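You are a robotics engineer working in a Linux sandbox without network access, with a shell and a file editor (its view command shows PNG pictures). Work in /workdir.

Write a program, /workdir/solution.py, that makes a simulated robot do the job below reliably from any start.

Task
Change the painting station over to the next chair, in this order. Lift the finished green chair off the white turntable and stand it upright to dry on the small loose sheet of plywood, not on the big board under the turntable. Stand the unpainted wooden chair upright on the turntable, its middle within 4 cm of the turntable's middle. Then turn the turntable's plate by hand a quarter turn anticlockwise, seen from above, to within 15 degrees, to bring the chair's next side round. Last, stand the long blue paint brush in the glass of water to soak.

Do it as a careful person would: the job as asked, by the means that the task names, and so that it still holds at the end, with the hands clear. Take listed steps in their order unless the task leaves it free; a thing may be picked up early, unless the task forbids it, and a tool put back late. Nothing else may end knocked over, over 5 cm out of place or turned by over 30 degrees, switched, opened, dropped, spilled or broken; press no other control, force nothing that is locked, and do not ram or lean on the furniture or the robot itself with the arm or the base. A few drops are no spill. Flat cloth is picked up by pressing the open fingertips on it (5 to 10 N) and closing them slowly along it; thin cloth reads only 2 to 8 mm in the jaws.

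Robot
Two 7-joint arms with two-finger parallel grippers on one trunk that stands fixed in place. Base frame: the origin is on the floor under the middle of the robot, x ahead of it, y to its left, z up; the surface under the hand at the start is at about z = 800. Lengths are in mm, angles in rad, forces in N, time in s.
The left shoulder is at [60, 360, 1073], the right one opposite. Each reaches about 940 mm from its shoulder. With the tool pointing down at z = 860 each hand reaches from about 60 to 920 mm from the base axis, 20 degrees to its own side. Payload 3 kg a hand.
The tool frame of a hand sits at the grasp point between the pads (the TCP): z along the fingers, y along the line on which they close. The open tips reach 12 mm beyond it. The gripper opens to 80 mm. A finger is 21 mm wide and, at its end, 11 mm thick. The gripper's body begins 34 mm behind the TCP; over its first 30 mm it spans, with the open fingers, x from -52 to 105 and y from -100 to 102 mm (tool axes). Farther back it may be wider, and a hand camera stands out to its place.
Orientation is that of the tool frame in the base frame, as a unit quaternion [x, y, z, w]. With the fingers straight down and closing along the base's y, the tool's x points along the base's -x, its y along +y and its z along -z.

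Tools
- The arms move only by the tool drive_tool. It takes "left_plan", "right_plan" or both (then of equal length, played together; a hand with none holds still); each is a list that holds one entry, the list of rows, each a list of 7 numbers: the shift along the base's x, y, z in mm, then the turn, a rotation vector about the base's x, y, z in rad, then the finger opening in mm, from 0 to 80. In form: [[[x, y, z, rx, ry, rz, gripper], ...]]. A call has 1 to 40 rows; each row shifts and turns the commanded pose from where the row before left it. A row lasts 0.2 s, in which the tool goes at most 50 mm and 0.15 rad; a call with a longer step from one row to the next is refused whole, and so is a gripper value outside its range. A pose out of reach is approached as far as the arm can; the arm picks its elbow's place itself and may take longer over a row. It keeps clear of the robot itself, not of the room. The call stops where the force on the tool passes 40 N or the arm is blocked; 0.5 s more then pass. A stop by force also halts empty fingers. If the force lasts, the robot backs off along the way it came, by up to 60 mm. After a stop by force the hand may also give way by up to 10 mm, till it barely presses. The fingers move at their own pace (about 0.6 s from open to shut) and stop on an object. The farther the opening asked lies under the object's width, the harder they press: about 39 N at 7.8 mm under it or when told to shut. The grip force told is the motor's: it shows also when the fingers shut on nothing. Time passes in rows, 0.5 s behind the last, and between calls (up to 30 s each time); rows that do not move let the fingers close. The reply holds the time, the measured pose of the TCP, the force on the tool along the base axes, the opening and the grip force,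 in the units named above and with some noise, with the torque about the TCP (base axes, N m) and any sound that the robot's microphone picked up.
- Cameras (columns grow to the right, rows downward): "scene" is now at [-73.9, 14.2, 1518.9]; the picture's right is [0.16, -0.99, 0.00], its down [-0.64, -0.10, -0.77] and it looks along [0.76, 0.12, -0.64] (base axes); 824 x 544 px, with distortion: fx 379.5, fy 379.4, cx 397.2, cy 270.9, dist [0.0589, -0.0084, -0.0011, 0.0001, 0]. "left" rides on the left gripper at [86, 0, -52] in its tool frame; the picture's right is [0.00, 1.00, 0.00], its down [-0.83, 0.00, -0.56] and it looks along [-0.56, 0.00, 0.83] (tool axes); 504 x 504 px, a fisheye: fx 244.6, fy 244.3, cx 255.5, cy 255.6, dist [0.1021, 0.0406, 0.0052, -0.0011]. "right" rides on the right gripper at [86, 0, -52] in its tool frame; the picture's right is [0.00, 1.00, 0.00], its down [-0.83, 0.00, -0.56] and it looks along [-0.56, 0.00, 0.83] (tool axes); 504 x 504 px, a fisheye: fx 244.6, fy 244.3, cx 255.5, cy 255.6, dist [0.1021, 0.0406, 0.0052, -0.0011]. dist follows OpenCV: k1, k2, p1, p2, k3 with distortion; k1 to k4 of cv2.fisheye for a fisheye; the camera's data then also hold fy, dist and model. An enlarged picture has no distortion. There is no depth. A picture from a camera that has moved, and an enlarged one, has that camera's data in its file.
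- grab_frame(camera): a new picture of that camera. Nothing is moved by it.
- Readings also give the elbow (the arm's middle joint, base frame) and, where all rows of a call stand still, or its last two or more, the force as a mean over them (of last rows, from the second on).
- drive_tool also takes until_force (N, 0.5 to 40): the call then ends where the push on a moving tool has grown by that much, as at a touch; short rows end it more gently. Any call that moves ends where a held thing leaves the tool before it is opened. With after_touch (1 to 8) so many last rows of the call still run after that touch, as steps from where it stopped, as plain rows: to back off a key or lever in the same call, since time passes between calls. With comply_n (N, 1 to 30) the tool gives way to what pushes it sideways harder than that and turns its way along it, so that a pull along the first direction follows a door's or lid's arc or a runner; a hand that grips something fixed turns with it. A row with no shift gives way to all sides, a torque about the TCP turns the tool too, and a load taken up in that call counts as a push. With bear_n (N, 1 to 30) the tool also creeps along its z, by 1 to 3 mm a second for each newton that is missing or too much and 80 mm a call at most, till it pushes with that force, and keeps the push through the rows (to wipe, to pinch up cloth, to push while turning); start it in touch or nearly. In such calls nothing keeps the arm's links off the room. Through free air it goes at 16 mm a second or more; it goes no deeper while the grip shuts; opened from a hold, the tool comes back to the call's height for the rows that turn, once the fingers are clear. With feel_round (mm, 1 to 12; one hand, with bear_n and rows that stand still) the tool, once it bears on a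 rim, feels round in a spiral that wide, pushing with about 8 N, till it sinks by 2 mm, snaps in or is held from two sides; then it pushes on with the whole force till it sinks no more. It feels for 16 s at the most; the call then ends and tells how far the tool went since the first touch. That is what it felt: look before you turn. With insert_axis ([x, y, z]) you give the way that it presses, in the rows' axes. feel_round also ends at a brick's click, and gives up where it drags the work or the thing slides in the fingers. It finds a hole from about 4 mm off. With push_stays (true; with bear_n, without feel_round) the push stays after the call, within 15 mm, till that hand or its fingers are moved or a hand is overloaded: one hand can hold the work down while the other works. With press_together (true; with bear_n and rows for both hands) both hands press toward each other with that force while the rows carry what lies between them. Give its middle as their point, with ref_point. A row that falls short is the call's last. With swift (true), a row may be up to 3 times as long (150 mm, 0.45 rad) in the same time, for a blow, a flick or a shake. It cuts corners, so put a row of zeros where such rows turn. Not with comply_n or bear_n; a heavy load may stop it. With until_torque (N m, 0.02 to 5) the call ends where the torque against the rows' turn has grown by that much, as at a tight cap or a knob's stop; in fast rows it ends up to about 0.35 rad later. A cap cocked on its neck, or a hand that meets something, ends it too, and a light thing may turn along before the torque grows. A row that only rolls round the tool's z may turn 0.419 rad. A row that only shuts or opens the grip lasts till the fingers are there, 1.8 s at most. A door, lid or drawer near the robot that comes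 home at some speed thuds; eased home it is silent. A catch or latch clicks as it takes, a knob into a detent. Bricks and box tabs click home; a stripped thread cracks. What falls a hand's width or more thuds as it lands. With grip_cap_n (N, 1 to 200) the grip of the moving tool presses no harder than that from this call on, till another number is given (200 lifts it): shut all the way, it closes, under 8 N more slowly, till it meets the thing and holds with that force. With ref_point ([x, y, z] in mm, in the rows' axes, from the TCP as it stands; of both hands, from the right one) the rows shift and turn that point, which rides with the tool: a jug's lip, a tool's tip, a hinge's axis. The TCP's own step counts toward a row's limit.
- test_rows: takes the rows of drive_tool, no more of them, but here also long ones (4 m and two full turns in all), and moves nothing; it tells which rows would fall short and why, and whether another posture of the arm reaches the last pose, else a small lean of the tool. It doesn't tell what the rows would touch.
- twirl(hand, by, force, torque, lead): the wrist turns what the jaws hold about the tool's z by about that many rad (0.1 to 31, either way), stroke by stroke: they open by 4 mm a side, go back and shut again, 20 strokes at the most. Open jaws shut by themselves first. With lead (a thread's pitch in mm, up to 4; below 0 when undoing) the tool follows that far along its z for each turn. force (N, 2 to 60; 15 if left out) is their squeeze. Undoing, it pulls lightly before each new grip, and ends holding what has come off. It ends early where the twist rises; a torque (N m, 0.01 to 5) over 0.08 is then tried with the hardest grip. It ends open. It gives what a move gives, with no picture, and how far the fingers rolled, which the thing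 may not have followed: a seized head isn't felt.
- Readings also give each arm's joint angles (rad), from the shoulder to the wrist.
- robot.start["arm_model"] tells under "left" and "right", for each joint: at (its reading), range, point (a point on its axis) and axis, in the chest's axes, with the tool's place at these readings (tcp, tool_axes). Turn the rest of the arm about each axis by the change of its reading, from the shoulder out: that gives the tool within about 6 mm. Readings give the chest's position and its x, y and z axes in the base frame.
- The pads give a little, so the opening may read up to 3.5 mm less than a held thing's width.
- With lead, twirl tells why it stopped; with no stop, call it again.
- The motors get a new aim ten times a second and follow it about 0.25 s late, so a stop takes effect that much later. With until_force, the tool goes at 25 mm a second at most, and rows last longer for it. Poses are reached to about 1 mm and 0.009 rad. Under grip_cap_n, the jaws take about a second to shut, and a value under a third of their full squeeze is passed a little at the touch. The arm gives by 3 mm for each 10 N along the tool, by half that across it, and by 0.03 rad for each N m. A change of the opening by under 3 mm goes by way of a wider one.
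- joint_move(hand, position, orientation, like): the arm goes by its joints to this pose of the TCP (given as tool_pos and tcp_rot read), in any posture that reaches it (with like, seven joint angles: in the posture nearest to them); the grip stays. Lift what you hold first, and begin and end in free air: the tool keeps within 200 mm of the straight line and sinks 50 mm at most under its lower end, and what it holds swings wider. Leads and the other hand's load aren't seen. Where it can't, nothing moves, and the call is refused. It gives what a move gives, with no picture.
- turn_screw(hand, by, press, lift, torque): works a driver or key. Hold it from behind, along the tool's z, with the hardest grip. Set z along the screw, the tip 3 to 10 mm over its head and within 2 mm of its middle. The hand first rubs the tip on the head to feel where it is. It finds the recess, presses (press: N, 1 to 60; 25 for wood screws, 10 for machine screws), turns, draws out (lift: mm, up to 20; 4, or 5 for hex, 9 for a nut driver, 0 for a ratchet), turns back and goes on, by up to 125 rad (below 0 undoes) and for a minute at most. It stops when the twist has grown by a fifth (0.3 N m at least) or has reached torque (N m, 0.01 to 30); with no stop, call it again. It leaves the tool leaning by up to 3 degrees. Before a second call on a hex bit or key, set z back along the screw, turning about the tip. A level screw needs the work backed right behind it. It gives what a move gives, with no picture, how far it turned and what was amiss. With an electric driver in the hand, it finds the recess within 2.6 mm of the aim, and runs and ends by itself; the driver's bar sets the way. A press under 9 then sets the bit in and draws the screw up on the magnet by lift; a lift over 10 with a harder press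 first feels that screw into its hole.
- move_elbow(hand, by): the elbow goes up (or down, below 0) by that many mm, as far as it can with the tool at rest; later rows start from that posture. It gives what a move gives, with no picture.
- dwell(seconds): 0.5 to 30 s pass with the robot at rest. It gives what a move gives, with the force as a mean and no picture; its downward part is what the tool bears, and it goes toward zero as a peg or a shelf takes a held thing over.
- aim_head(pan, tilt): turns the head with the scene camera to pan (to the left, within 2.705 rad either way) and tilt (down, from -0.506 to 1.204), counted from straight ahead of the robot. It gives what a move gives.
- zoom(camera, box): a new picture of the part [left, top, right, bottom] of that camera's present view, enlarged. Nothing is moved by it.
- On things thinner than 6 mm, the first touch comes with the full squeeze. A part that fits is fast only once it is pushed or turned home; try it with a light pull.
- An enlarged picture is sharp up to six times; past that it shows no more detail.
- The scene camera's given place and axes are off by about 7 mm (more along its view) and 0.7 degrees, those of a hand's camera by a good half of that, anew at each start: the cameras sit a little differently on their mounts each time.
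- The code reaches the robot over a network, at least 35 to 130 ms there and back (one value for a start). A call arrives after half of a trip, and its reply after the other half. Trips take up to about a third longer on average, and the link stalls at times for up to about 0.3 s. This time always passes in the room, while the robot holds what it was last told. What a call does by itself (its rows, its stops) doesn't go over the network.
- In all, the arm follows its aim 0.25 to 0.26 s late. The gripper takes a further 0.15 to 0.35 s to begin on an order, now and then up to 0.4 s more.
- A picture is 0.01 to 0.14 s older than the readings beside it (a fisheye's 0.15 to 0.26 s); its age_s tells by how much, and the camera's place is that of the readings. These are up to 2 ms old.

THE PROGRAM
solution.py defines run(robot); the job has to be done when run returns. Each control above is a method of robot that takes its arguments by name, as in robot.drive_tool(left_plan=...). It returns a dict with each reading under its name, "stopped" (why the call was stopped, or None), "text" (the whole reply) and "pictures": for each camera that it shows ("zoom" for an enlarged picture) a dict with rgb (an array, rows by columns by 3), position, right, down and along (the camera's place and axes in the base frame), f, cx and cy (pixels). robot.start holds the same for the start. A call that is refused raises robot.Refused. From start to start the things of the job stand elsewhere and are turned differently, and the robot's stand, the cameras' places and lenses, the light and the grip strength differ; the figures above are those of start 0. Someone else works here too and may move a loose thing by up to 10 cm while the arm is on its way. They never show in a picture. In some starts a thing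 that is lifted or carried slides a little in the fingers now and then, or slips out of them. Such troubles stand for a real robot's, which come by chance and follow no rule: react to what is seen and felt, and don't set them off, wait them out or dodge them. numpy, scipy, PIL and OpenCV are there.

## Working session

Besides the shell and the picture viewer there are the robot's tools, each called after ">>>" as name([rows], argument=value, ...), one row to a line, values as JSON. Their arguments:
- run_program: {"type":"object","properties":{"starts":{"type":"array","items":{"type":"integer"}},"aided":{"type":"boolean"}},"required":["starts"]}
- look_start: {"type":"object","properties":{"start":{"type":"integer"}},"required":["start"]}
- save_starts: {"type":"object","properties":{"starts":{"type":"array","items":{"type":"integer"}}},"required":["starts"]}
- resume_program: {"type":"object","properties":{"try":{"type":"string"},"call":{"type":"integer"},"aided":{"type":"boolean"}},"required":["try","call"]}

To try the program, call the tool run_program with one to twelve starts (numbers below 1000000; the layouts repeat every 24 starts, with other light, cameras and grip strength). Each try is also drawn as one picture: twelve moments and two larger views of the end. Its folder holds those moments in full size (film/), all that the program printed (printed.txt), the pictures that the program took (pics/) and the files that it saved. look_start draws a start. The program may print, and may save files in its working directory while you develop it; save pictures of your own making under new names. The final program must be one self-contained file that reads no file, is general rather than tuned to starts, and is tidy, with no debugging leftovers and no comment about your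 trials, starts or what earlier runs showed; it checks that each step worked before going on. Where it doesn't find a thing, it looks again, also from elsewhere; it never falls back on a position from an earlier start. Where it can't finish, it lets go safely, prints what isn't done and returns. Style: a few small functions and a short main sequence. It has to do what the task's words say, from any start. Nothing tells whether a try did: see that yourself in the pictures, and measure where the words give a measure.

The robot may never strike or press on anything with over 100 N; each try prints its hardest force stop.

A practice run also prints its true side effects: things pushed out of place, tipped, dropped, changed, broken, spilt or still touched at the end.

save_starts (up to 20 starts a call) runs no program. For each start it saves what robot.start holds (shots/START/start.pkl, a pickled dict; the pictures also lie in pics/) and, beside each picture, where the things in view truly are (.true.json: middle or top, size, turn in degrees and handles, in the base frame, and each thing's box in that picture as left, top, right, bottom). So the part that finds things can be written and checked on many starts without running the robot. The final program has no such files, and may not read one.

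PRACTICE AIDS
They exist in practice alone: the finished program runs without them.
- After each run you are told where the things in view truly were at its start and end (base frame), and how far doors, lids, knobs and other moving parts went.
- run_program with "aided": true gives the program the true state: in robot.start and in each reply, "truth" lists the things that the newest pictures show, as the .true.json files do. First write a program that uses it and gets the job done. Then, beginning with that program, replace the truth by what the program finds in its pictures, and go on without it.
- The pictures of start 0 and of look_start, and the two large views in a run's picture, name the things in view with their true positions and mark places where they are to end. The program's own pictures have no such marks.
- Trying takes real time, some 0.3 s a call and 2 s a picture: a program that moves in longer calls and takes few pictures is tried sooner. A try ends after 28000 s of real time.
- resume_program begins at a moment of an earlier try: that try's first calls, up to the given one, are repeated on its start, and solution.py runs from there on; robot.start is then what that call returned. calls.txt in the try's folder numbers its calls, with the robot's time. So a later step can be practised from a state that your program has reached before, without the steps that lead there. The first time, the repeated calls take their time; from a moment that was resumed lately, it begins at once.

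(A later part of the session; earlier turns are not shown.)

```bash
cd /workdir; cat src/d_*.py src/e_*.py src/f_*.py
```

```text
# ---------------------------------------------------------------- seeing

def ramp(values, low, high):
    return np.clip((values - low) / (high - low), 0, 1)


def disc(size):
    return cv2.getStructuringElement(cv2.MORPH_ELLIPSE, (size, size))


def log_channels(rgb):
    return cv2.split(np.log(cv2.GaussianBlur(rgb.astype(np.float32), (0, 0), 0.7) + 12))


def colour_cast(rgb):
    """How much redder than blue the picture's white things look."""
    r, g, b = [channel[rgb[..., 2] <= 250] for channel in log_channels(rgb)]
    return float(np.percentile((r - b)[r + g + b >= np.percentile(r + g + b, 55)], 35))


def grain(colour):
    """The way in which edges run near each pixel: cosine and sine of twice their angle, faded where they are weak."""
    dx, dy = [cv2.Sobel(colour, cv2.CV_32F, *order, scale=0.125) for order in ((1, 0), (0, 1))]
    xx, yy, xy = [cv2.GaussianBlur((a * b).sum(2), (0, 0), 2) for a, b in ((dx, dx), (dy, dy), (dx, dy))]
    return cv2.merge([yy - xx, -2 * xy]) / (xx + yy + 0.012 ** 2)[..., None]


def cue_maps(rgb, cast):
    """Maps from 0 to 1 of what each pixel looks like, and the colour channels in which edges are sought."""
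    r, g, b = log_channels(rgb)
    light, warm = (r + g + b) / 3, r - b - cast
    warm = np.where(rgb[..., 2] > 250, np.minimum(warm, 0), np.where(rgb[..., 0] > 252, 1.5, 1) * warm).astype(np.float32)
    white = np.abs(warm) < 0.08
    white &= light >= np.percentile(light[white], 30)
    light, green, teal, sky = [channel - np.median(channel[white]) for channel in
                               (light, g - (r + b) / 2, cv2.blur(g - r, (3, 3)), cv2.blur(b - g, (3, 3)))]
    greenness, colour = green - np.abs(warm) / 2, cv2.merge([light * 0.5, warm * 1.5, green])
    change = np.linalg.norm(cv2.morphologyEx(cv2.blur(colour, (3, 3)), cv2.MORPH_GRADIENT, disc(7)), axis=2)
    maps = {'edge': ramp(change, 0.04, 0.15),
            'warm': ramp(warm, 0.08, 0.2) * ramp(-greenness, -0.15, -0.05),
            'wood': ramp(warm, 0.05, 0.13) * ramp(-greenness, -0.15, -0.05),
            'blue': ramp(-warm, 0.15, 0.45) * ramp(-greenness, -0.1, 0),
            'green': ramp(greenness, 0.04, 0.18),
            'black': ramp(-light, 0.55, 1.0),
            'pale': ramp(-np.abs(warm + 0.05), -0.25, -0.15) * ramp(light, -0.8, -0.5),
            'water': ramp(teal, 0.015, 0.04) * ramp(-teal, -0.2, -0.14) * ramp(-np.abs(sky - 0.02), -0.1, -0.06),
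            'thin line': ramp(cv2.morphologyEx(light, cv2.MORPH_BLACKHAT, disc(9)), 0.03, 0.35) ** 0.7,
            'crease': ramp(cv2.morphologyEx(cv2.blur(light, (3, 3)), cv2.MORPH_BLACKHAT, disc(25)), 0, 0.8) ** 0.6
            * cv2.erode(ramp(-np.abs(warm), -0.25, -0.12), disc(11)),
            'grain': grain(colour)}
    return maps, colour


class View:
    """A hand camera's picture; `mount` corrects the camera's given pose, `clear` marks the pixels that tell."""

    def __init__(self, picture, cast, mount=np.eye(4)):
        self.maps, self.colour = cue_maps(picture['rgb'], cast)
        self.picture, self.camera = picture, frame(picture['position'], picture['down'], picture['along']) @ mount
        self.centre, self.focal = np.float32([[picture['cx'], picture['cy']], [picture['f'], picture['fy']]])
        size = self.colour.shape[:2]
        off = np.abs(np.indices(size).T / size - 0.5).T
        self.clear = np.float32((off.max(0) < 0.488) & (np.hypot(*off) < 0.56))

    def bend(self, angle):
        """The fisheye's radius in the picture, in focal lengths, for rays at these angles."""
        return angle * np.polyval(np.float32([*self.picture['dist'][::-1], 1]), angle * angle)

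    def project(self, points):
        local = moved(np.linalg.inv(self.camera), points).astype(np.float32)
        radius = np.hypot(local[..., 0], local[..., 1]) + 1e-6
        return self.centre + self.focal * local[..., :2] * (self.bend(np.arctan2(radius, local[..., 2])) / radius)[..., None]

    def past(self, *things):
        """The same view without the pixels that the things cover."""
        rows, columns = self.clear.shape
        flat = (grid(np.arange(1, rows, 3), np.arange(1, columns, 3))[:, ::-1] - self.centre) / self.focal
        angles = np.linspace(0, 1.6, 50)
        angle = np.interp(np.linalg.norm(flat, axis=1, keepdims=True), self.bend(angles), angles)
        rays, hidden = np.c_[unit(flat) * np.sin(angle), np.cos(angle)], np.zeros(len(flat), bool)
        for thing in things:
            camera = np.linalg.solve(thing.pose, self.camera)
            hidden |= thing.covers(camera[:3, 3], moved(camera, rays))
        hidden = cv2.resize(np.uint8(hidden).reshape(len(range(1, rows, 3)), -1), (columns, rows))
        view = copy.copy(self)
        view.clear = self.clear * (1 - cv2.dilate(hidden, disc(5)))
        return view

    def shows(self, points):
        return sample(self.clear, self.project(points[:, None]))[:, 0] > 0.5

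    def share(self, thing, at):
        """How much of the thing is in view at that pose."""
        return self.shows(moved(at, thing.edges[:, 0])).mean()


def sample(image, uv):
    """The image's values at rows of pixel places."""
    return np.concatenate([cv2.remap(image, rows.astype(np.float32), None, cv2.INTER_LINEAR)
                           for rows in np.array_split(uv, len(uv) // 30000 + 1)])


def rate(view, thing, poses, every=1):
    """How well the thing's probes match the picture at each pose; about 1 at best."""
    if len(poses) > 5000:
        return np.concatenate([rate(view, thing, half, every) for half in np.array_split(poses, 2)])
    total = 0.0
    for points, cue, weight in thing.probes:
        uv = view.project(moved(poses, points[::every]))
        clear = sample(view.clear, uv)
        total = total + weight * (sample(view.maps[cue], uv) * clear).mean(1) / (0.25 + 0.75 * clear.mean(1))
    if len(thing.bars):
        a, b = np.moveaxis(view.project(moved(poses, thing.bars.reshape(-1, 3))).reshape(len(poses), -1, 2, 2), 2, 0)
        dx, dy = np.moveaxis(b - a, -1, 0)
        way = np.stack([dx * dx - dy * dy, 2 * dx * dy], -1) / (dx * dx + dy * dy + 30)[..., None]
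        seen = [sample(view.maps['grain'], a + share * (b - a)) for share in ((0.5,) if every > 1 else (0.25, 0.75))]
        total = total + 1.5 * (np.mean(seen, axis=0) * way).sum(2).mean(1)
    return total


def polish(view, thing, start, spread):
    """Best-rated pose near start, and its rating; spread gives the freedom along and about the thing's axes."""
    def changed(by):
        return start @ pose(thing.heart[0] + by[..., :3], by[..., 3:]) @ pose(-thing.heart[0])

    mean = np.zeros(6)
    for draws in np.random.default_rng(0).normal(size=(7, 160, 6)):
        steps = mean + draws * spread
        best = steps[np.argsort(rate(view, thing, changed(steps)))[-20:]]
        mean, spread = best.mean(0), best.std(0) * 1.15
    return changed(mean), rate(view, thing, changed(mean)[None])[0]


def likeliest(view, thing, poses, count):
    """The best-rated poses, no two of them alike."""
    if not len(poses):
        return []
    if len(poses) > 20000:
        poses = poses[np.argsort(rate(view, thing, poses, 4))[-20000:]]
    poses, picked = poses[np.argsort(-rate(view, thing, poses))[:3000]], []
    while len(poses) and len(picked) < count:
        picked.append(poses[0])
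        poses = poses[thing.shift(poses, poses[0]) > 25]
    return picked


def silhouette(view, thing, at):
    """Visible points of the thing's outline, and for each a point just outside it, in the thing's frame."""
    eye = np.linalg.solve(at, view.camera[:, 3])[:3]
    points, along = thing.edges[:, 0], thing.edges[:, 1]
    across = np.cross(along, unit(points - eye))
    side, end_on = 0.7 * unit(across), np.linalg.norm(across, axis=1) < 0.5
    one, other = thing.covers(eye, points + side), thing.covers(eye, points - side)
    keep = (one != other) & ~end_on & view.shows(moved(at, points))
    return points[keep], (points + np.where(one[:, None], -side, side))[keep]


def fit(view, thing, start, spread, pivot=np.eye(4), reaches=(8, 6, 4, 3, 2, 2)):
    """Draws the thing's outline onto the picture's edges; returns the pose and the share of the outline found.

    spread: the freedom along and about the axes of the pivot, a frame on the thing; reaches: pixels searched.
    """
    def changed(by):
        return start @ pivot @ pose(by[..., :3], by[..., 3:]) @ np.linalg.inv(pivot)

    step, nudges = np.zeros(6), np.diag([0.5] * 3 + [0.005] * 3)
    for reach in reaches:
        at = changed(step)
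        points, outside = silhouette(view, thing, at)
        if len(points) < 12:
            return start, 0.0
        uv = view.project(moved(at, points))
        outward = view.project(moved(at, outside)) - uv
        normal = unit(outward)
        offsets = np.arange(-reach - 1, reach + 1.1, 0.5)
        profile = sample(view.colour, uv[:, None] + offsets[:, None] * normal[:, None])
        strength, offsets = np.linalg.norm(profile[:, 4:] - profile[:, :-4], axis=2), offsets[2:-2]
        vote = (strength * np.exp(-0.3 * (offsets / reach) ** 2) + 1e-4) ** 8
        miss = vote @ offsets / vote.sum(1)
        clear = ramp(strength.max(1), 0.03, 0.12)
        weight = clear / (1 + (3 * miss / reach) ** 2) / reach ** 2
        J = ((view.project(moved(changed(step + nudges), points)) - uv) * normal).sum(2).T / nudges.diagonal()
        prior = np.diag(1 / (np.array(spread) + 1e-6) ** 2)
        step = step + np.linalg.solve(J.T * weight @ J + prior, J.T * weight @ miss - prior @ step)
    return changed(step), float(np.mean(clear * (np.abs(miss) < np.maximum(1, 1.2 * np.linalg.norm(outward, axis=1)))))


def calibrate(picture, tool):
    """Correction of the hand camera's given pose, from where its picture shows the open finger pads."""
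    view, pads = View(picture, colour_cast(picture['rgb'])), make_pads()
    near = likeliest(view, pads, tool @ pose(grid(*[np.arange(-9, 9.1, 1.5)] * 3)), 1)[0]
    seen, share = fit(view, pads, near, (5, 5, 5, 0.004, 0.004, 0.004), reaches=(10, 10, 8, 6, 4, 3, 2, 2))
    return np.linalg.inv(view.camera) @ tool @ np.linalg.inv(seen) @ view.camera, share


def find_wall(view, shoulder, hand):
    """Pose of the wall, from the dark crease where it meets the table, to the right of the hand."""
    wall, origin = make_wall(), shoulder * (1, 1, 0) + TABLE_Z * Z
    turns, offsets = grid(np.arange(-70, 70.1, 1), np.arange(100, 520, 6)).T
    poses = pose(origin) @ spin(Z, turns) @ pose(-offsets[:, None] * Y)
    poses = poses[np.einsum('na,na->n', hand - poses[:, :3, 3], poses[:, :3, 1]) > 70]
    return polish(view, wall, likeliest(view, wall, poses, 1)[0], np.array([0, 5, 0, 0, 0, 0.01]))

def resting(view, thing, spots, rest):
    """Poses in which the thing could lie that way on the spots, as far as the picture allows."""
    heart, cue = thing.heart
    centres = spots + (max(0.0, -moved(rest, thing.corners)[:, 2].min()) + rest[2, :3] @ heart) * Z
    if cue and len(centres):
        centres = centres[(sample(view.maps[cue], view.project(centres[:, None]))[:, 0] > 0.15) | ~view.shows(centres)]
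    turns = spin(Z, np.arange(0, 360, thing.steps[1])) @ rest @ pose(-heart)
    return (pose(centres)[:, None] @ turns).reshape(-1, 4, 4) if len(centres) else turns[:0]


def match(view, thing, start, spread, pivot=np.eye(4)):
    """The pose to which the outline is drawn from start, and its score."""
    at, share = fit(view, thing, start, spread, pivot)
    points, outside = silhouette(view, thing, at)
    if not len(thing.bars) or len(points) < 12:
        return at, (share + rate(view, thing, at[None])[0]) / 2 if share else 0.0
    uv = view.project(moved(at, points))
    outward = view.project(moved(at, outside)) - uv
    outward = unit(outward) * np.maximum(1.5, 2 * np.linalg.norm(outward, axis=1, keepdims=True))
    within, without = sample(view.maps[thing.probes[0][1]], np.array([uv - outward, uv + 1.5 * outward])).mean(1)
    return at, 0.6 * share + 0.4 * within - 0.2 * without


def best_of(sightings):
    return max(sightings, key=lambda sighting: sighting[1], default=(None, 0.0))


def settle(view, thing, start):
    """Refines a likely pose and returns it with its score; a level pose stays level."""
    turn = 0.0 if thing.steps[1] == 360 else 0.15
    if not thing.outlined:
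        return polish(view, thing, start, np.array([3, 3, 0, 0, 0, turn / 5]))
    return match(view, thing, start, (15, 15, 0, 0, 0, turn) if start[2, 2] > 0.9999 else (10, 10, 10, turn, turn, turn))


def spot(view, thing, poses, count=8):
    """Best pose of the thing in the picture, starting from the likeliest of these, and its score."""
    best = best_of([settle(view, thing, start) for start in likeliest(view, thing, poses, count)])
    if thing.outlined and best[1] > 0.4:
        nudges = np.concatenate([spin(Z, [-12, 0, 12]), pose(7 * np.array([X, Y, -X, -Y]))])
        best = best_of([best] + [settle(view, thing, best[0] @ nudge) for nudge in nudges])
    return best


def spot_lying(view, chair, spots):
    """Best pose and score of a chair that lies flat on one of the spots."""
    poses = [at for rest in chair.rests for at in likeliest(view, chair, resting(view, chair, spots, rest), 8)]
    return spot(view, chair, np.array(poses), 30)


def spot_leaning(view, chair, spots):
    """Best pose and score of a chair that is tilted in any way."""
    poses = [at for rest in LEANINGS for at in likeliest(view, chair, resting(view, chair, spots[::3], rest), 4)]
    poses = [polish(view, chair, at, np.repeat([6, 0.15], 3))[0] for at in likeliest(view, chair, np.array(poses), 100)]
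    return spot(view, chair, np.array(poses), 30)


# ---------------------------------------------------------------- the room, and moving in it

class Room:
    """What is known of the things on the table, and the working (right) arm's way among them."""

    def __init__(self, robot):
        self.robot, self.arm, self.idle = robot, Arm(robot, 'right'), Arm(robot, 'left')
        self.green, self.wooden = make_chair('green chair', 'green'), make_chair('wooden chair', 'wood')
        self.turntable, self.sheet, self.glass, self.brush = make_turntable(), make_sheet(), make_glass(), make_brush()
        self.things = [self.turntable, self.sheet, self.glass, self.brush, self.green, self.wooden]
        self.wall, (self.board, self.others, self.brink) = make_wall(), make_fittings()

    def point(self, ahead, aside, z=TABLE_Z):
        """The point that far along the wall from the shoulder, and that far out from it."""
        return moved(self.wall.pose, np.array([[ahead, aside, z - TABLE_Z]]))[0]

    def obstacles(self, but=None):
        things = [self.wall, self.others, self.turntable, self.glass, self.brush, self.green, self.wooden]
        return [thing for thing in things if thing.pose is not None and thing is not but]

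    def clearances(self, q, opening, touched=None, ignored=None, floor=TABLE_Z):
        """Distances of the arm and hand from each obstacle (columns), for rows of joint angles."""
        tools = self.arm.forward(q)[0]
        centres, radii = self.arm.balls(q)
        points = np.concatenate([centres, moved(tools, PALM), moved(tools, fingers(opening))], 1)
        balls, solid = len(radii), len(radii) + len(PALM)
        radii = np.r_[radii, np.zeros(points.shape[1] - balls)]
        heights = points[..., 2] - radii
        gaps = [heights[:, :balls] - max(floor, TABLE_Z + 25), heights[:, :solid] - floor - 10,
                heights - floor + (40 if touched else 0)]
        gaps += [(thing.distance(points) - radii)[:, :solid if thing is touched else None] for thing in self.obstacles(ignored)]
        off_base = points[:, 8:] - self.arm.shoulder
        off_base[..., 2] = np.maximum(off_base[..., 2], 0)
        gaps.append(np.linalg.norm(off_base, axis=2) - radii[8:] - 130)
        other, other_radii = self.idle.balls(self.idle.joints[None])
        other = np.vstack([other[0], self.idle.shoulder - np.outer([0, 150, 300], Z)])
        few = np.r_[:balls, balls:len(radii):6]
        between = cdist(other, points[:, few].reshape(-1, 3)) - np.r_[other_radii + 25, 160, 110, 110][:, None]
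        gaps.append(between.min(0).reshape(len(q), -1) - radii[few])
        return np.stack([gap.min(1) for gap in gaps], 1)

    def load_clearances(self, q, thing, hold, sag):
        """The same for a thing that the tool holds at that pose; it may slide down in the jaws by sag."""
        points = moved(self.arm.forward(q)[0] @ np.linalg.inv(hold), thing.edges[::3, 0])
        points = np.concatenate([points, points - sag * Z], 1)
        gaps = [points[..., 2] - TABLE_Z - 15] + [other.distance(points) for other in self.obstacles(thing)]
        return np.stack([gap.min(1) for gap in gaps], 1) - 8

    def crowding(self, thing, poses):
        """How closely other things, steps in the table's surface and its edge hem the thing in at each pose."""
        points = moved(poses, thing.edges[::3, 0])
        reaches = [(other, 150) for other in self.obstacles(thing)] + [(other, 45) for other in (self.board, self.sheet, self.brink)]
        return sum(np.maximum(0, 1 - other.distance(points).min(1) / reach) ** 2 for other, reach in reaches)

    def on_step(self, tools, opening):
        """At which tool poses a finger would come down on the board or the sheet, short of its depth."""
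        tips = moved(tools, fingers(opening + 8)) + 4 * Z
        return np.minimum(self.board.distance(tips), self.sheet.distance(tips)).min(-1) < 0

    def route(self, goal):
        """Postures by which the empty hand gets to the goal posture, high above the table."""
        arm, ends = self.arm, np.array([self.arm.joints, goal])
        want = self.clearances(ends, 80, floor=HIGH - 40).min(1) - 2
        shifts = [self.wall.pose[:3, :3] @ s for s in ([-30, 30, 60], [-70, 90, 130], [-150, 200, 200])]
        tools = arm.forward(ends)[0]
        outs, ins = [[[]] + [[q] for q in arm.solve(pose(shifts) @ tool, np.tile(end, (3, 1)), 12)[0]]
                     for end, tool in zip(ends, tools)]
        middle = arm.forward(ends.mean(0, keepdims=True))[0]
        middle[0, :3, 3] = self.point(430, 420, 1250)
        hubs = [[], list(arm.solve(middle, ends.mean(0, keepdims=True), 20, 0.3)[0])]
        for hub, (out, into) in itertools.product(hubs, sorted(itertools.product(range(4), repeat=2), key=sum)):
            stops = [ends[0]] + outs[out] + hub + ins[into] + [goal]
            way = np.vstack([np.linspace(a, b, int(np.abs(b - a).max() / 0.07) + 2) for a, b in zip(stops, stops[1:])])
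            off = np.linalg.norm(arm.forward(way)[0][:, None, :3, 3] - tools[:, :3, 3], axis=2)
            if (self.clearances(way, 80, floor=HIGH - 40).min(1) > np.minimum(30, (want + 0.1 * off).min(1))).all():
                return stops[1:]
        return None

    def rise(self):
        """Lifts the hand above everything on the table."""
        high = hoisted(self.arm.tool, HAND, HIGH + 5)
        if high[2, 3] > self.arm.tool[2, 3] + 8:
            self.arm.go(high, step=30)

    def travel(self, goal):
        self.rise()
        stops = self.route(goal)
        if stops is None:
            raise Failed('there is no free way for the arm')
        for q in stops:
            self.arm.swing(q)

    def park_idle_arm(self):
        idle = self.idle
        idle.go(pose(max(0, 1200 - idle.tool[2, 3]) * Z) @ idle.tool, step=40)
        idle.swing(idle.postures((pose(idle.shoulder + (130, 250, 150)) @ spin(Y, 180))[None])[0][0])


def tightness(gaps, from_here=False):
    """Cost of passing obstacles at these distances (rows along a way); inf if it comes too near one."""
    if (gaps < (np.minimum(6, gaps[0] - 6) if from_here else 6)).any():
        return np.inf
    return float(((np.clip(36 - gaps.min(0), 0, 30) / 30) ** 2).sum())
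```

```bash
cd /workdir; cat src/g_*.py
```

```text
# ---------------------------------------------------------------- looking for things

class Eyes:
    """Keeps the room's things up to date with the working hand's camera."""

    SURVEY = ((700, 220), (330, 300), (330, 680), (520, 150), (200, 200), (560, 560), (180, 520), (400, 880))

    def __init__(self, room):
        self.room, self.arm, self.mount, self.places, self.casts = room, room.arm, np.eye(4), [], []
        picture = room.robot.start['pictures']['right']
        self.lens = np.linalg.inv(self.arm.tool) @ frame(picture['position'], picture['down'], picture['along'])

    def look(self):
        """A picture, once the arm is at rest."""
        self.arm.call('dwell', seconds=0.5)
        hand = make_hand(float(self.arm.read('width')))
        hand.pose = self.arm.tool
        picture = self.room.robot.grab_frame(camera='right')['pictures']['right']
        self.casts.append(colour_cast(picture['rgb']))
        usual = np.median(self.casts[:7])
        return View(picture, np.clip(self.casts[-1], usual - 0.02, usual + 0.02), self.mount).past(hand)

    def get_bearings(self):
        """Corrects the camera's mount and finds the wall, turning the hand for another look if need be."""
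        arm, fitted = self.arm, 0.0
        for turn in (-25, 50, -75, 100):
            view = self.look()
            mount, share = calibrate(view.picture, arm.tool)
            if share > fitted:
                self.mount, fitted = mount, share
            self.room.wall.pose, score = find_wall(View(view.picture, self.casts[-1], self.mount), arm.shoulder, arm.tool[:3, 3])
            if fitted > 0.55 and score > 0.33:
                arm.wall = self.room.wall.pose
                return
            arm.go(pose(20 * Z) @ arm.tool @ spin(Z, turn))
        raise Failed('the wall beside the table was not made out')

    def look_at(self, point, fresh=False):
        """Moves the camera to see the point; fresh asks for a side that it has not been on lately."""
        room, arm = self.room, self.arm
        room.rise()
        if arm.opening < 80:
            arm.grip(80)
        turns, leans, rolls = grid(np.arange(0, 360, 30), (12, 28, 44), np.arange(0, 360, 90)).T
        aims = pose(point) @ spin(Z, turns) @ spin(Y, 180 - leans) @ spin(Z, rolls)
        under = HIGH + 10 - moved(aims @ spin(X, -14) @ np.linalg.inv(self.lens), HAND)[..., 2].min(1)
        distances = np.maximum(330, under / np.cos(np.radians(leans)))
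        cameras = aims @ pose(-distances[:, None] * Z) @ spin(X, -14)
        q, costs = arm.postures(cameras @ np.linalg.inv(self.lens))
        costs += 0.25 * np.linalg.norm(q - arm.joints, axis=1) + np.abs(leans - 28) / 50 + distances / 400
        for place in self.places[-6:] if fresh else []:
            costs += 3 * np.exp(-(np.linalg.norm(cameras[:, :3, 3] - place, axis=1) / 170) ** 2)
        for i in np.argsort(costs)[:min(40, np.isfinite(costs).sum())]:
            if room.clearances(q[i][None], 80).min() > 40:
                with suppress(Failed):
                    room.travel(q[i])
                    break
        view = self.look()
        self.places.append(view.camera[:3, 3])
        return view

    def unblocked(self, view, thing):
        """The view without the chairs, which may be in front of any other thing."""
        chairs = (self.room.green, self.room.wooden)
        return view if thing in chairs else view.past(*[chair for chair in chairs if chair.pose is not None])

    def spots(self, thing, radius):
        """Points of the table and what lies flat on it, within a radius of the thing's last place."""
        room = self.room
        across = np.arange(-min(radius, 1020), min(radius, 1020), thing.steps[0])
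        spots = grid(across, across, [TABLE_Z]) + (thing.pose[:3, 3] if radius < 1020 else self.arm.shoulder) * (1, 1, 0)
        spots = spots[(room.wall.distance(spots) > 0) & (np.linalg.norm((spots - self.arm.shoulder)[:, :2], axis=1) < 1020)]
        for support, top in ((room.sheet, SHEET_Z), (room.board, BOARD_Z), (room.turntable, PLATE_Z)):
            if support.pose is not None and thing.grasps:
                spots[support.distance(spots * (1, 1, 0) + (top - 5) * Z) < 0, 2] = top
        return spots

    def search(self, view, thing, radius, guesses=()):
        """Best pose of the thing in plain view, and its score; with guesses of its pose it may have fallen too."""
        def weighed(at, score):
            if at is None:
                return at, score
            far = max(0.0, np.linalg.norm(at[:3, 3] - view.camera[:3, 3]) - 500)
            return at, score - 0.4 * (1 - view.share(thing, at)) - far / 1500 - 0.05 * (at[2, 2] < 0.9999)

        view, spots = self.unblocked(view, thing), self.spots(thing, radius)
        spots = spots[view.shows(spots + 40 * Z)]
        best = weighed(*spot(view, thing, resting(view, thing, spots, np.eye(4))))
        if guesses and thing.outlined:
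            best = best_of([best] + [weighed(*settle(view, thing, guess)) for guess in guesses])
            expected = best[1] > thing.sure and best[0][2, 2] > 0.9999 and thing.shift(best[0], guesses[0]) < 25
            for spot_fallen in (spot_lying, spot_leaning):
                if not expected and best[1] < thing.sure + 0.1:
                    best = best_of([best, weighed(*spot_fallen(view, thing, spots))])
        elif guesses and best[1] < thing.sure:
            at, score = spot(view, thing, self.room.glass.pose @ SOAKING)
            best = best_of([best, (at, score + 0.28)])  # the bristles don't show under water
        return best

    def survey(self):
        """Looks over the table till every thing has been seen for sure."""
        room = self.room
        scores = {thing: thing.sure for thing in room.things}
        for count, place in enumerate(2 * self.SURVEY):
            view = self.look_at(room.point(*place), fresh=count >= len(self.SURVEY))
            for thing in room.things:
                at, score = self.search(view, thing, np.inf)
                if score > scores[thing]:
                    thing.pose, scores[thing] = at, score
            missing = [thing.name for thing in room.things if thing.pose is None]
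            doubtful = any(scores[thing] < thing.sure + 0.1 for thing in room.things)
            if count >= (5 if doubtful else 2) and not missing:
                origin = frame(room.turntable.pose[:3, 3], room.wall.pose[:3, 1], Z)
                room.board.pose = room.others.pose = room.brink.pose = origin
                return
        raise Failed('not found: ' + ', '.join(missing))

    def track(self, view, thing):
        """Finds the thing in the picture at its last place, or else near it; tells whether it did."""
        view = self.unblocked(view, thing)
        at, score = settle(view, thing, thing.pose)
        benefit = 0.13 + 0.3 * (1 - view.share(thing, at)) if thing.shift(at, thing.pose) < 15 else 0.0
        if score + benefit < thing.sure + 0.2:
            nearby = spot(view, thing, resting(view, thing, self.spots(thing, 130), np.eye(4)))
            (at, score), benefit = best_of([(at, score + benefit), nearby]), 0.0
        if score + benefit > thing.sure:
            thing.pose = at
        return thing.pose is at

    def notice(self, view, *but):
        """Keeps track of the other loose things that are in plain view."""
        for thing in self.room.things[1:]:
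            if thing not in but and view.share(thing, thing.pose) > 0.85:
                self.track(view, thing)

    def locate(self, thing):
        """Finds the thing anew, round its last place and then all over the table; a doubtful sighting needs a second."""
        near, guesses = np.minimum(moved(thing.pose, thing.corners).mean(0), (np.inf, np.inf, PLATE_Z + 50)), [thing.pose]
        for count, point in enumerate([near] * 3 + [self.room.point(*place) for place in self.SURVEY]):
            for again in (False, True):
                view = self.look_at(point, fresh=count > 0 or again)
                at, score = self.search(view, thing, (150, 280)[count] if count < 2 else np.inf, guesses)
                if score <= thing.sure:
                    break
                thing.pose, point = at, moved(at, thing.corners).mean(0)
                if score > thing.sure + 0.17 or thing.shift(np.array(guesses), at).min() < 25:
                    self.notice(view, thing)
                    return
                guesses.append(at)
        raise Failed(f'the {thing.name} was not found')

    def hold_of(self, view, chair, hold):
        """The tool's pose on the held chair as the picture shows it: it may have slid or swung in the jaws."""
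        tool, spread = self.arm.tool, (6, 1.5, 6, 0.02, 0.15, 0.02)
        assumed, downward = tool @ np.linalg.inv(hold), -tool[2, :3] * (1, 0, 1)

        def sighting(start):
            at, score = match(view, chair, start, spread, hold)
            shown = min(1, len(silhouette(view, chair, at)[0]) / 60)
            return at, score - 0.25 * (1 - shown) - chair.shift(at, assumed) / 800

        slides, swings = grid((0, 10, 20, 32), np.arange(-50, 51, 10)).T
        best = best_of(map(sighting, tool @ pose(np.outer(slides, downward)) @ spin(Y, swings) @ np.linalg.inv(hold)))
        at, score = best_of([best, sighting(best[0])])
        return np.linalg.solve(at, tool) if score > 0.4 else hold
```

```bash
cd /workdir; cat src/h_*.py src/m_*.py
```

```text
# ---------------------------------------------------------------- carrying

# Ways to set a thing down: its poses on a base, the poses from which the base is looked at before, and their costs.
Goals = namedtuple('Goals', 'base poses lookouts costs')
# Which of a thing's grasps to use, the posture from which to come down to it, and where to take the thing.
Plan = namedtuple('Plan', 'index hover goals cost')


def backed(tool):
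    """The tool drawn back from a grasp, though never downward."""
    return hoisted(tool @ pose(-70 * Z), np.zeros((1, 3)), tool[..., 2, 3])


def plan_carry(room, q, thing, grasp, goals):
    """The way from posture q with the thing in hand: (tool poses from the lift to the goal, which goal, cost)."""
    arm, start = room.arm, room.arm.forward(q[None])[0][0]
    corners = moved(np.linalg.inv(grasp.tool), thing.corners)
    ends = goals.base.pose @ goals.poses @ grasp.tool
    hands = moved(ends, PALM)
    which = np.flatnonzero(np.isfinite(goals.costs) & (goals.base.distance(hands).min(1) > 6) & (hands[..., 2].min(1) > TABLE_Z + 15))
    if len(which):
        postures, strain = arm.postures(ends[which])
        which = which[np.isfinite(strain) & (room.clearances(postures, grasp.opening, thing, ignored=thing).min(1) > -30)]
    ends = ends[which]
    load = moved(start, corners)
    floor = PLATE_Z if room.turntable.distance(load).min() < 25 else TABLE_Z
    neighbour = min(room.turntable, room.glass, key=lambda other: other.distance(load).min())
    away = unit((load.mean(0) - neighbour.pose[:3, 3]) * (1, 1, 0))
    for extra, aside in ((0, 0), (70, 0), (0, 80), (70, 140), (150, 0)) if len(which) else ():
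        lookouts = pose(extra * Z) @ goals.base.pose @ goals.lookouts[which] @ grasp.tool
        level = max(moved(lookouts, corners)[..., 2].min(), floor + 55 + extra)
        lift = pose(aside * away) @ hoisted(start, corners, level)
        overs = pose((lookouts - ends)[:, 2:3, 3] * Z) @ ends
        up, effort_up = arm.follow(q, [start[None], lift[None]])
        if effort_up[0] + tightness(room.load_clearances(up[0], thing, grasp.tool, 0), True) == np.inf:
            continue
        there, effort = arm.follow(up[0, -1], [np.broadcast_to(lift, ends.shape), lookouts, overs])
        down, effort_down = arm.follow(there[:, -1], [overs, ends, backed(ends), hoisted(backed(ends), HAND, HIGH + 5)])

        def surcharge(i):
            cost = tightness(room.load_clearances(there[i], thing, grasp.tool, 22), True)
            if np.isfinite(cost):
                way = np.vstack([up[0], there[i], down[i]])
                cost += tightness(room.clearances(way, grasp.opening, thing, ignored=thing), True)
            return cost

        i, cost = cheapest(goals.costs[which] + (extra + aside) / 150 + effort + effort_down / 2, surcharge)
        if i is not None:
            return [lift, lookouts[i], overs[i], ends[i]], which[i], cost
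    return None, None, np.inf


def plan_pick(room, thing, goals):
    """The best grasp with which the thing can be brought to one of the goals; its cost is inf if there is none."""
    arm = room.arm
    tools = thing.pose @ np.array([grasp.tool for grasp in thing.grasps])
    stepped = [room.on_step(tool, grasp.opening) for tool, grasp in zip(tools, thing.grasps)]
    which = np.flatnonzero((moved(tools, PALM)[..., 2].min(1) > TABLE_Z + 15) & ~np.array(stepped))
    if not len(which):
        return Plan(None, None, goals, np.inf)
    tools = tools[which]
    q, costs = arm.postures(tools)
    tracks, effort = arm.follow(q, [tools, backed(tools), hoisted(backed(tools), HAND, HIGH + 5)])
    costs += effort + [thing.grasps[k].cost for k in which] + 1.5 * np.maximum(0, -tools[:, 2, 0])

    def surcharge(i):
        grasp = thing.grasps[which[i]]
        near = tightness(room.clearances(tracks[i], grasp.opening, thing))
        return near + 0.5 * plan_carry(room, q[i], thing, grasp, goals)[2] if np.isfinite(near) else near

    i, cost = cheapest(costs, surcharge, 4)
    return Plan(None, None, goals, cost) if i is None else Plan(which[i], tracks[i, -1], goals, cost)


def free_places(room, thing, rest=np.eye(4)):
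    """Goals on the bare table or board, to put a thing down in that way and take it anew; a few for each heading."""
    ahead, aside, turns = grid(np.arange(-560, -190, 60), np.arange(-50, 500, 60), np.arange(0, 360, 45)).T
    corners = moved(rest, thing.corners)
    rest = pose(-np.r_[corners[:, :2].mean(0), corners[:, 2].min()]) @ rest
    poses = pose(np.c_[ahead, aside, 0 * ahead]) @ spin(Z, turns) @ rest
    points = moved(room.board.pose @ poses, thing.edges[::3, 0])
    free = np.min([other.distance(points).min(1) for other in room.obstacles(thing)], axis=0)
    off_sheet, off_board = [flat.distance(points * (1, 1, 0) + (TABLE_Z - 20) * Z) for flat in (room.sheet, room.board)]
    on_board, margin = off_board.max(1) < -10, 45 if thing is room.brush else 15
    level = (off_sheet.min(1) > margin + 10) & (on_board | (off_board.min(1) > margin))
    poses[on_board, 2, 3] += BOARD_Z - TABLE_Z
    handy = -poses[:, 0, 0] if thing is room.brush else -poses[:, 0, 1] - poses[:, 0, 2]
    elsewhere = thing.shift(room.board.pose @ poses, thing.pose) > 60
    costs = np.where(level & elsewhere & (free > 40), 1 - handy / 2 + 2 * np.maximum(0, 1 - free / 160), np.inf).reshape(-1, 8)
    costs[np.argsort(np.argsort(costs, 0), 0) >= 7] = np.inf
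    return Goals(room.board, poses, pose(60 * Z) @ poses, costs.ravel())


def onward_costs(room, thing, places, goals):
    """What it would cost to take the thing on to the goals, for a few of the likeliest places; else inf."""
    here, costs = thing.pose, np.full(len(places.costs), np.inf)
    for i in np.argsort(places.costs)[:min(24, np.isfinite(places.costs).sum())]:
        thing.pose = places.base.pose @ places.poses[i]
        if np.isfinite(costs).sum() < 6:
            costs[i] = plan_pick(room, thing, goals).cost
    thing.pose = here
    return costs


def plan_move(room, thing, goals):
    """A plan that takes the thing to a goal or, where that is awkward, first to a free place."""
    plans = [plan_pick(room, thing, goals)]
    for rest in [np.eye(4), *thing.rests[:4 * int(thing.pose[2, 2] < 0.9)]] if plans[0].cost > 5 else []:
        places = free_places(room, thing, rest)
        plans.append(plan_pick(room, thing, places))
        if plans[-1].index is not None:
            face_down = rest[2, 2] < -0.5
            costs = onward_costs(room, thing, places, free_places(room, thing) if face_down else goals)
            plan = plan_pick(room, thing, places._replace(costs=np.where(costs < plans[0].cost - 2.5, costs, np.inf)))
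            if plan.index is not None:
                return plan
    return next((plan for plan in plans if plan.index is not None), None)


def plan_push(room, thing):
    """A stroke of the shut fingertips that takes the thing toward free space: (posture above, first and last pose)."""
    arm, draw, count = room.arm, np.random.default_rng(0), 20000
    hand, points = np.vstack([PALM, fingers(0)]), moved(thing.pose, thing.edges[:, 0])
    ways, floor = spin(Z, np.arange(0, 360, 10)), max(TABLE_Z, points[:, 2].min())
    crowded = room.crowding(thing, pose(65 * ways[:, :3, 0]) @ thing.pose)
    way, spots = draw.choice(np.argsort(crowded)[:10], count), draw.choice(points, count)
    behind, sideways, forward, yaw = draw.uniform((9, -0.3, 0, -55), (26, 0.3, 0.55, 55), (count, 4)).T
    yaw[::5] += 180
    firsts = pose(spots) @ ways[way] @ pose(-np.outer(behind, X), np.c_[sideways, forward, 0 * yaw]) @ spin(Z, yaw) @ spin(X, 180)
    firsts = hoisted(firsts, fingers(0), floor)
    lever = np.abs(((spots - points.mean(0)) * ways[way, :3, 1]).sum(1))
    costs = 3 * crowded[way] + (lever + spots[:, 2] - floor) / 60
    hands = moved(firsts, hand)
    around = np.min([hands[:, :len(PALM), 2].min(1) - floor - 10] + [other.distance(hands).min(1) for other in room.obstacles(thing)], axis=0)
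    which = np.flatnonzero(around > 2)[:4000]
    gaps = np.min([thing.distance(hands[which] + up * Z).min(1) for up in range(0, 100, 20)], axis=0)
    costs = np.where(gaps > 0, costs[which] + np.maximum(0, 8 - gaps) / 5, np.inf)
    which, costs = which[np.argsort(costs)[:400]], np.sort(costs)[:400]
    firsts, lasts = firsts[which], pose(85 * ways[way[which], :3, 0]) @ firsts[which]
    q, strain = arm.postures(firsts)
    up, effort_up = arm.follow(q, [firsts, hoisted(firsts, HAND, HIGH + 5)])
    on, effort_on = arm.follow(q, [firsts, lasts, hoisted(lasts, HAND, HIGH + 5)])
    tracks, effort = np.hstack([up, on]), effort_up + effort_on / 2
    i, _ = cheapest(costs + strain + effort, lambda i: tightness(room.clearances(tracks[i], 0, thing, ignored=thing) + 4))
    if i is None:
        raise Failed(f'there is no way to take the {thing.name}')
    return up[i, -1], firsts[i], lasts[i]


def touch_down(arm, target, before, beyond, step=0.6):
    """Lowers the tool; tells whether it met something between so far before and beyond the target."""
    if arm.go(pose(before * Z) @ target, step=4, until_force=3):
        return False
    return bool(arm.go(pose(-beyond * Z) @ target, step=step, until_force=2.2))


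def approach(room, eyes, thing, grasp, hover):
    """Brings the hand to just before the grasp, making sure twice that the thing is still there."""
    planned = thing.pose
    found_again = thing.missed_at is not None and thing.shift(thing.missed_at, planned) < 15
    room.travel(hover)
    for close in (False, True):
        if close:
            room.arm.opening = grasp.opening
            room.arm.reach(backed(thing.pose @ grasp.tool))
        view = eyes.look()
        eyes.notice(view, thing)
        if close or view.share(thing, planned) > 0.8:
            if not (eyes.track(view, thing) or found_again) or thing.shift(thing.pose, planned) > 25:
                thing.missed_at = planned
                raise Failed(f'the {thing.name} is not where it was')


def pick(room, eyes, thing, plan):
    """Takes the thing as planned, and notes the grasp as it came out."""
    arm, grasp = room.arm, thing.grasps[plan.index]
    thing.grasps[plan.index] = grasp._replace(cost=grasp.cost + 0.4)
    approach(room, eyes, thing, grasp, plan.hover)
    target = thing.pose @ grasp.tool
    try:
        if thing is not room.brush:
            arm.reach(target, step=4, until_force=3)
        elif touch_down(arm, target, 8, 3.5) or arm.state['stopped']:
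            arm.go(pose(0.8 * Z) @ arm.tool)
        width = arm.grip(0)
        if width < 2.5 or abs(width - grasp.width) > 4.5:
            raise Failed(f'the jaws closed to {width:.0f} mm, not on the {thing.name}')
    except Failed:
        thing.grasps = [other._replace(cost=other.cost + 0.5 * (np.linalg.norm((other.tool - grasp.tool)[:, 3]) < 25))
                        for other in thing.grasps]
        release(room, grasp.opening)
        raise
    thing.hold = grasp._replace(tool=np.linalg.solve(thing.pose, arm.tool))


def holding(arm, thing):
    """Tells whether the thing is still in the jaws, and brings its pose up to date with the hand's."""
    if thing.hold:
        thing.pose = arm.tool @ np.linalg.inv(thing.hold.tool)
        if arm.read('width') < max(2.5, thing.hold.width - 10):
            thing.hold = None
    return bool(thing.hold)


def check_hold(room, eyes, thing):
    """Looks how the thing sits in the jaws now; returns the picture."""
    view = eyes.look()
    if thing.outlined:
        thing.hold = thing.hold._replace(tool=eyes.hold_of(view, thing, thing.hold.tool))
    if not holding(room.arm, thing):
        raise Failed(f'the {thing.name} has slipped out')
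    return view


def carry(room, eyes, thing, goals):
    """Takes the held thing near a goal and looks at both; returns the goal's pose."""
    arm, seen = room.arm, goals.base is room.board
    for count in range(4):
        higher = pose(70 * Z * (count == 1 and not seen))
        stops, goal, _ = plan_carry(room, arm.joints, thing, thing.hold, goals._replace(lookouts=higher @ goals.lookouts))
        if stops is None:
            continue
        arm.reach(stops[0], step=10)
        arm.reach(stops[1], step=25)
        view = check_hold(room, eyes, thing)
        eyes.notice(view, thing, goals.base)
        seen = goals.base is room.board or eyes.track(view, goals.base) or seen
        place = goals.base.pose @ goals.poses[goal]
        if (seen or count) and apart(place @ thing.hold.tool, stops[3], HAND) < 30:
            return place
    raise Failed(f'there is no way to set the {thing.name} down')


def put(room, eyes, thing, goals):
    """Sets the held thing down at one of the goals, and lets go of it once it rests there."""
    arm = room.arm
    for _ in range(3 if thing.outlined else 1):
        place = carry(room, eyes, thing, goals)
        end = place @ thing.hold.tool
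        arm.reach(pose((arm.tool - end)[2, 3] * Z) @ end)
        rests = touch_down(arm, end, 30, 24, step=1.2)
        check_hold(room, eyes, thing)
        if rests and thing.shift(pose((place - thing.pose)[2, 3] * Z) @ thing.pose, place) < 28:
            release(room, thing.hold.opening)
            thing.pose, thing.hold = place, None
            return
    raise Failed(f'the {thing.name} did not come to rest where it should')


def release(room, opening):
    room.arm.grip(opening)
    room.arm.go(backed(room.arm.tool), step=10)
    room.rise()


def put_aside(room, eyes, thing):
    """Gets rid of the thing gently if it is still held: on a free place, upright or lying, or else straight below."""
    for rest in [np.eye(4), *thing.rests[:3]]:
        if holding(room.arm, thing):
            with suppress(Failed):
                put(room, eyes, thing, free_places(room, thing, rest))
    if holding(room.arm, thing):
        room.arm.go(pose(-300 * Z) @ room.arm.tool, step=3, until_force=2.5)
        opening, thing.hold = thing.hold.opening, None
        release(room, opening)


def push_clear(room, thing):
    """Pushes the thing out of a place where the hand can't take it."""
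    arm, (hover, first, last) = room.arm, plan_push(room, thing)
    room.travel(hover)
    arm.grip(0)
    arm.reach(pose(70 * Z) @ first)
    if touch_down(arm, first, 16, 2) or arm.state['stopped']:
        arm.go(pose(0.8 * Z) @ arm.tool)
    start = arm.tool
    arm.go(pose((last - first)[:3, 3]) @ start, step=4, until_force=5)
    thing.pose = pose(0.7 * (arm.tool - start)[:3, 3] * (1, 1, 0)) @ thing.pose
    arm.go(pose(70 * Z - 0.1 * (last - first)[:3, 3]) @ arm.tool, step=6, until_force=5)


def bring(room, eyes, thing, goals, arrived):
    """Moves the thing to one of the goals, trying again till it is seen to have arrived."""
    for _ in range(12):
        try:
            plan = plan_move(room, thing, goals)
            if plan is None:
                push_clear(room, thing)
            else:
                pick(room, eyes, thing, plan)
                put(room, eyes, thing, plan.goals)
        except Failed as trouble:
            print(f'Trying again: {trouble}')
            put_aside(room, eyes, thing)
        eyes.locate(thing)
        if arrived():
            return
    raise Failed(f'the {thing.name} could not be put in its place')


def drag_plate(room, degrees):
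    """Turns the plate by about that much with the shut fingertips near its rim."""
    arm, centre = room.arm, room.turntable.pose[:3, 3] * (1, 1, 0) + PLATE_Z * Z
    outward = np.degrees(np.arctan2(*(centre - arm.shoulder)[1::-1]))
    middles, tilts, yaws, shares = grid(outward + np.arange(110, 251, 10), (35, 50, 65), (-30, -15, 0, 15, 30), (0, 0.4)).T
    arcs = []
    for turn in np.linspace(-degrees / 2, degrees / 2, int(abs(degrees) / 3) + 2):
        tips = (pose(centre) @ spin(Z, middles + turn) @ pose((PLATE_RADIUS - 18, 0, 15.5)))[:, :3, 3]
        arcs.append(pose(tips) @ spin(Z, outward + yaws + shares * turn) @ spin(Y, 180 - tilts) @ spin(Z, 180))
    first, last = [hoisted(pose(30 * Z) @ end @ pose(-20 * Z), HAND, HIGH + 5) for end in (arcs[0], arcs[-1])]
    q, strain = arm.postures(first)
    tracks, effort = arm.follow(q, [first, pose(30 * Z) @ arcs[0], *arcs[::4], arcs[-1], pose(30 * Z) @ arcs[-1], last])
    i = cheapest(strain + effort + np.abs(tilts - 50) / 60, lambda i: tightness(room.clearances(tracks[i], 0, room.turntable)))[0]
    if i is None:
        raise Failed("the plate's rim is out of reach")
    room.travel(q[i])
    arm.grip(0)
    arm.reach(pose(30 * Z) @ arcs[0][i])
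    if touch_down(arm, arcs[0][i], 9, 6):
        height = pose((arm.tool - arcs[0][i])[2, 3] * Z)
        arm.drive(np.array([height @ tools[i] for tools in arcs[:1] * 3 + arcs + arcs[-1:]]), bear_n=4, insert_axis=[0, 0, -1])
        room.wooden.pose = pose(centre, np.radians(degrees) * Z) @ pose(-centre) @ room.wooden.pose
    arm.go(pose(30 * Z) @ arm.tool, step=6)
    arm.go(hoisted(arm.tool @ pose(-20 * Z), HAND, HIGH + 5))


# ---------------------------------------------------------------- the job

def standing(chair, level):
    return chair.pose[2, 2] > 0.98 and abs(chair.pose[2, 3] - level) < 12


def move_green_chair(room, eyes):
    along, turns = grid((0, -30, 30), np.arange(0, 360, 15)).T
    poses = pose(np.outer(along, X) + (SHEET_Z - TABLE_Z) * Z) @ spin(Z, turns) @ pose(-6 * Y)

    def arrived():
        feet = moved(np.linalg.inv(room.sheet.pose) @ room.green.pose, grid((-34, 34), (-29, 42), [0]))
        return standing(room.green, SHEET_Z) and (np.abs(feet[:, :2]) < (104, 74)).all()

    bring(room, eyes, room.green, Goals(room.sheet, poses, pose(60 * Z) @ poses, np.abs(along) / 40), arrived)


def off_centre(room):
    return np.linalg.norm((room.wooden.pose - room.turntable.pose)[:2, 3])


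def move_wooden_chair(room, eyes):
    nearer, turns = grid((0, 10, 20), np.arange(0, 360, 15)).T
    towards = unit((room.arm.shoulder - room.turntable.pose[:3, 3]) * (1, 1, 0))
    poses = pose(np.outer(nearer, towards) + (PLATE_Z - TABLE_Z) * Z) @ spin(Z, turns)
    bring(room, eyes, room.wooden, Goals(room.turntable, poses, pose(55 * Z) @ poses, nearer / 15),
          lambda: standing(room.wooden, PLATE_Z) and off_centre(room) < 30)


def turn_plate(room, eyes):
    """Turns the plate a quarter turn; the chair on it shows how far it has gone."""
    wanted = heading(room.wooden.pose) + 90
    for _ in range(5):
        missing = (wanted - heading(room.wooden.pose) + 180) % 360 - 180
        if abs(missing) < 6:
            return
        try:
            drag_plate(room, np.clip(missing, -95, 95))
        except Failed as trouble:
            print(f'Trying again: {trouble}')
        eyes.locate(room.wooden)
        if not standing(room.wooden, PLATE_Z) or off_centre(room) > 36:
            raise Failed('the wooden chair has left the middle of the plate')
    raise Failed('the plate did not turn as far as it should')


def soak_brush(room, eyes):
    turns, slopes, sides = grid(np.arange(0, 360, 20), (72, 62), (-110, 110)).T
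    tips = np.outer(32 / np.tan(np.radians(slopes)), X) + 8 * Z
    poses = spin(Z, turns) @ pose(tips) @ spin(Y, slopes) @ pose(-112.5 * X)
    lookouts = pose(115 * Z) @ poses @ pose(np.outer(sides, Y) + 70 * Z)

    def arrived():
        tip = moved(np.linalg.inv(room.glass.pose) @ room.brush.pose, 112.5 * X[None])[0]
        return room.brush.pose[2, 0] < -0.6 and np.hypot(*tip[:2]) < GLASS_RADIUS + 10

    bring(room, eyes, room.brush, Goals(room.glass, poses, lookouts, (72 - slopes) / 30), arrived)


def run(robot):
    room = Room(robot)
    eyes = Eyes(room)
    steps = [(move_green_chair, 'stand the green chair on the plywood sheet'),
             (move_wooden_chair, 'stand the wooden chair on the turntable'),
             (turn_plate, 'turn the plate a quarter turn'),
             (soak_brush, 'stand the brush in the glass')]
    try:
        eyes.get_bearings()
        room.park_idle_arm()
        eyes.survey()
        while steps:
            steps[0][0](room, eyes)
            print(f'Done: {steps.pop(0)[1]}')
    except Failed as trouble:
        print(f'Gave up: {trouble}. Not done: ' + '; '.join(text for _, text in steps))
        room.rise()
```

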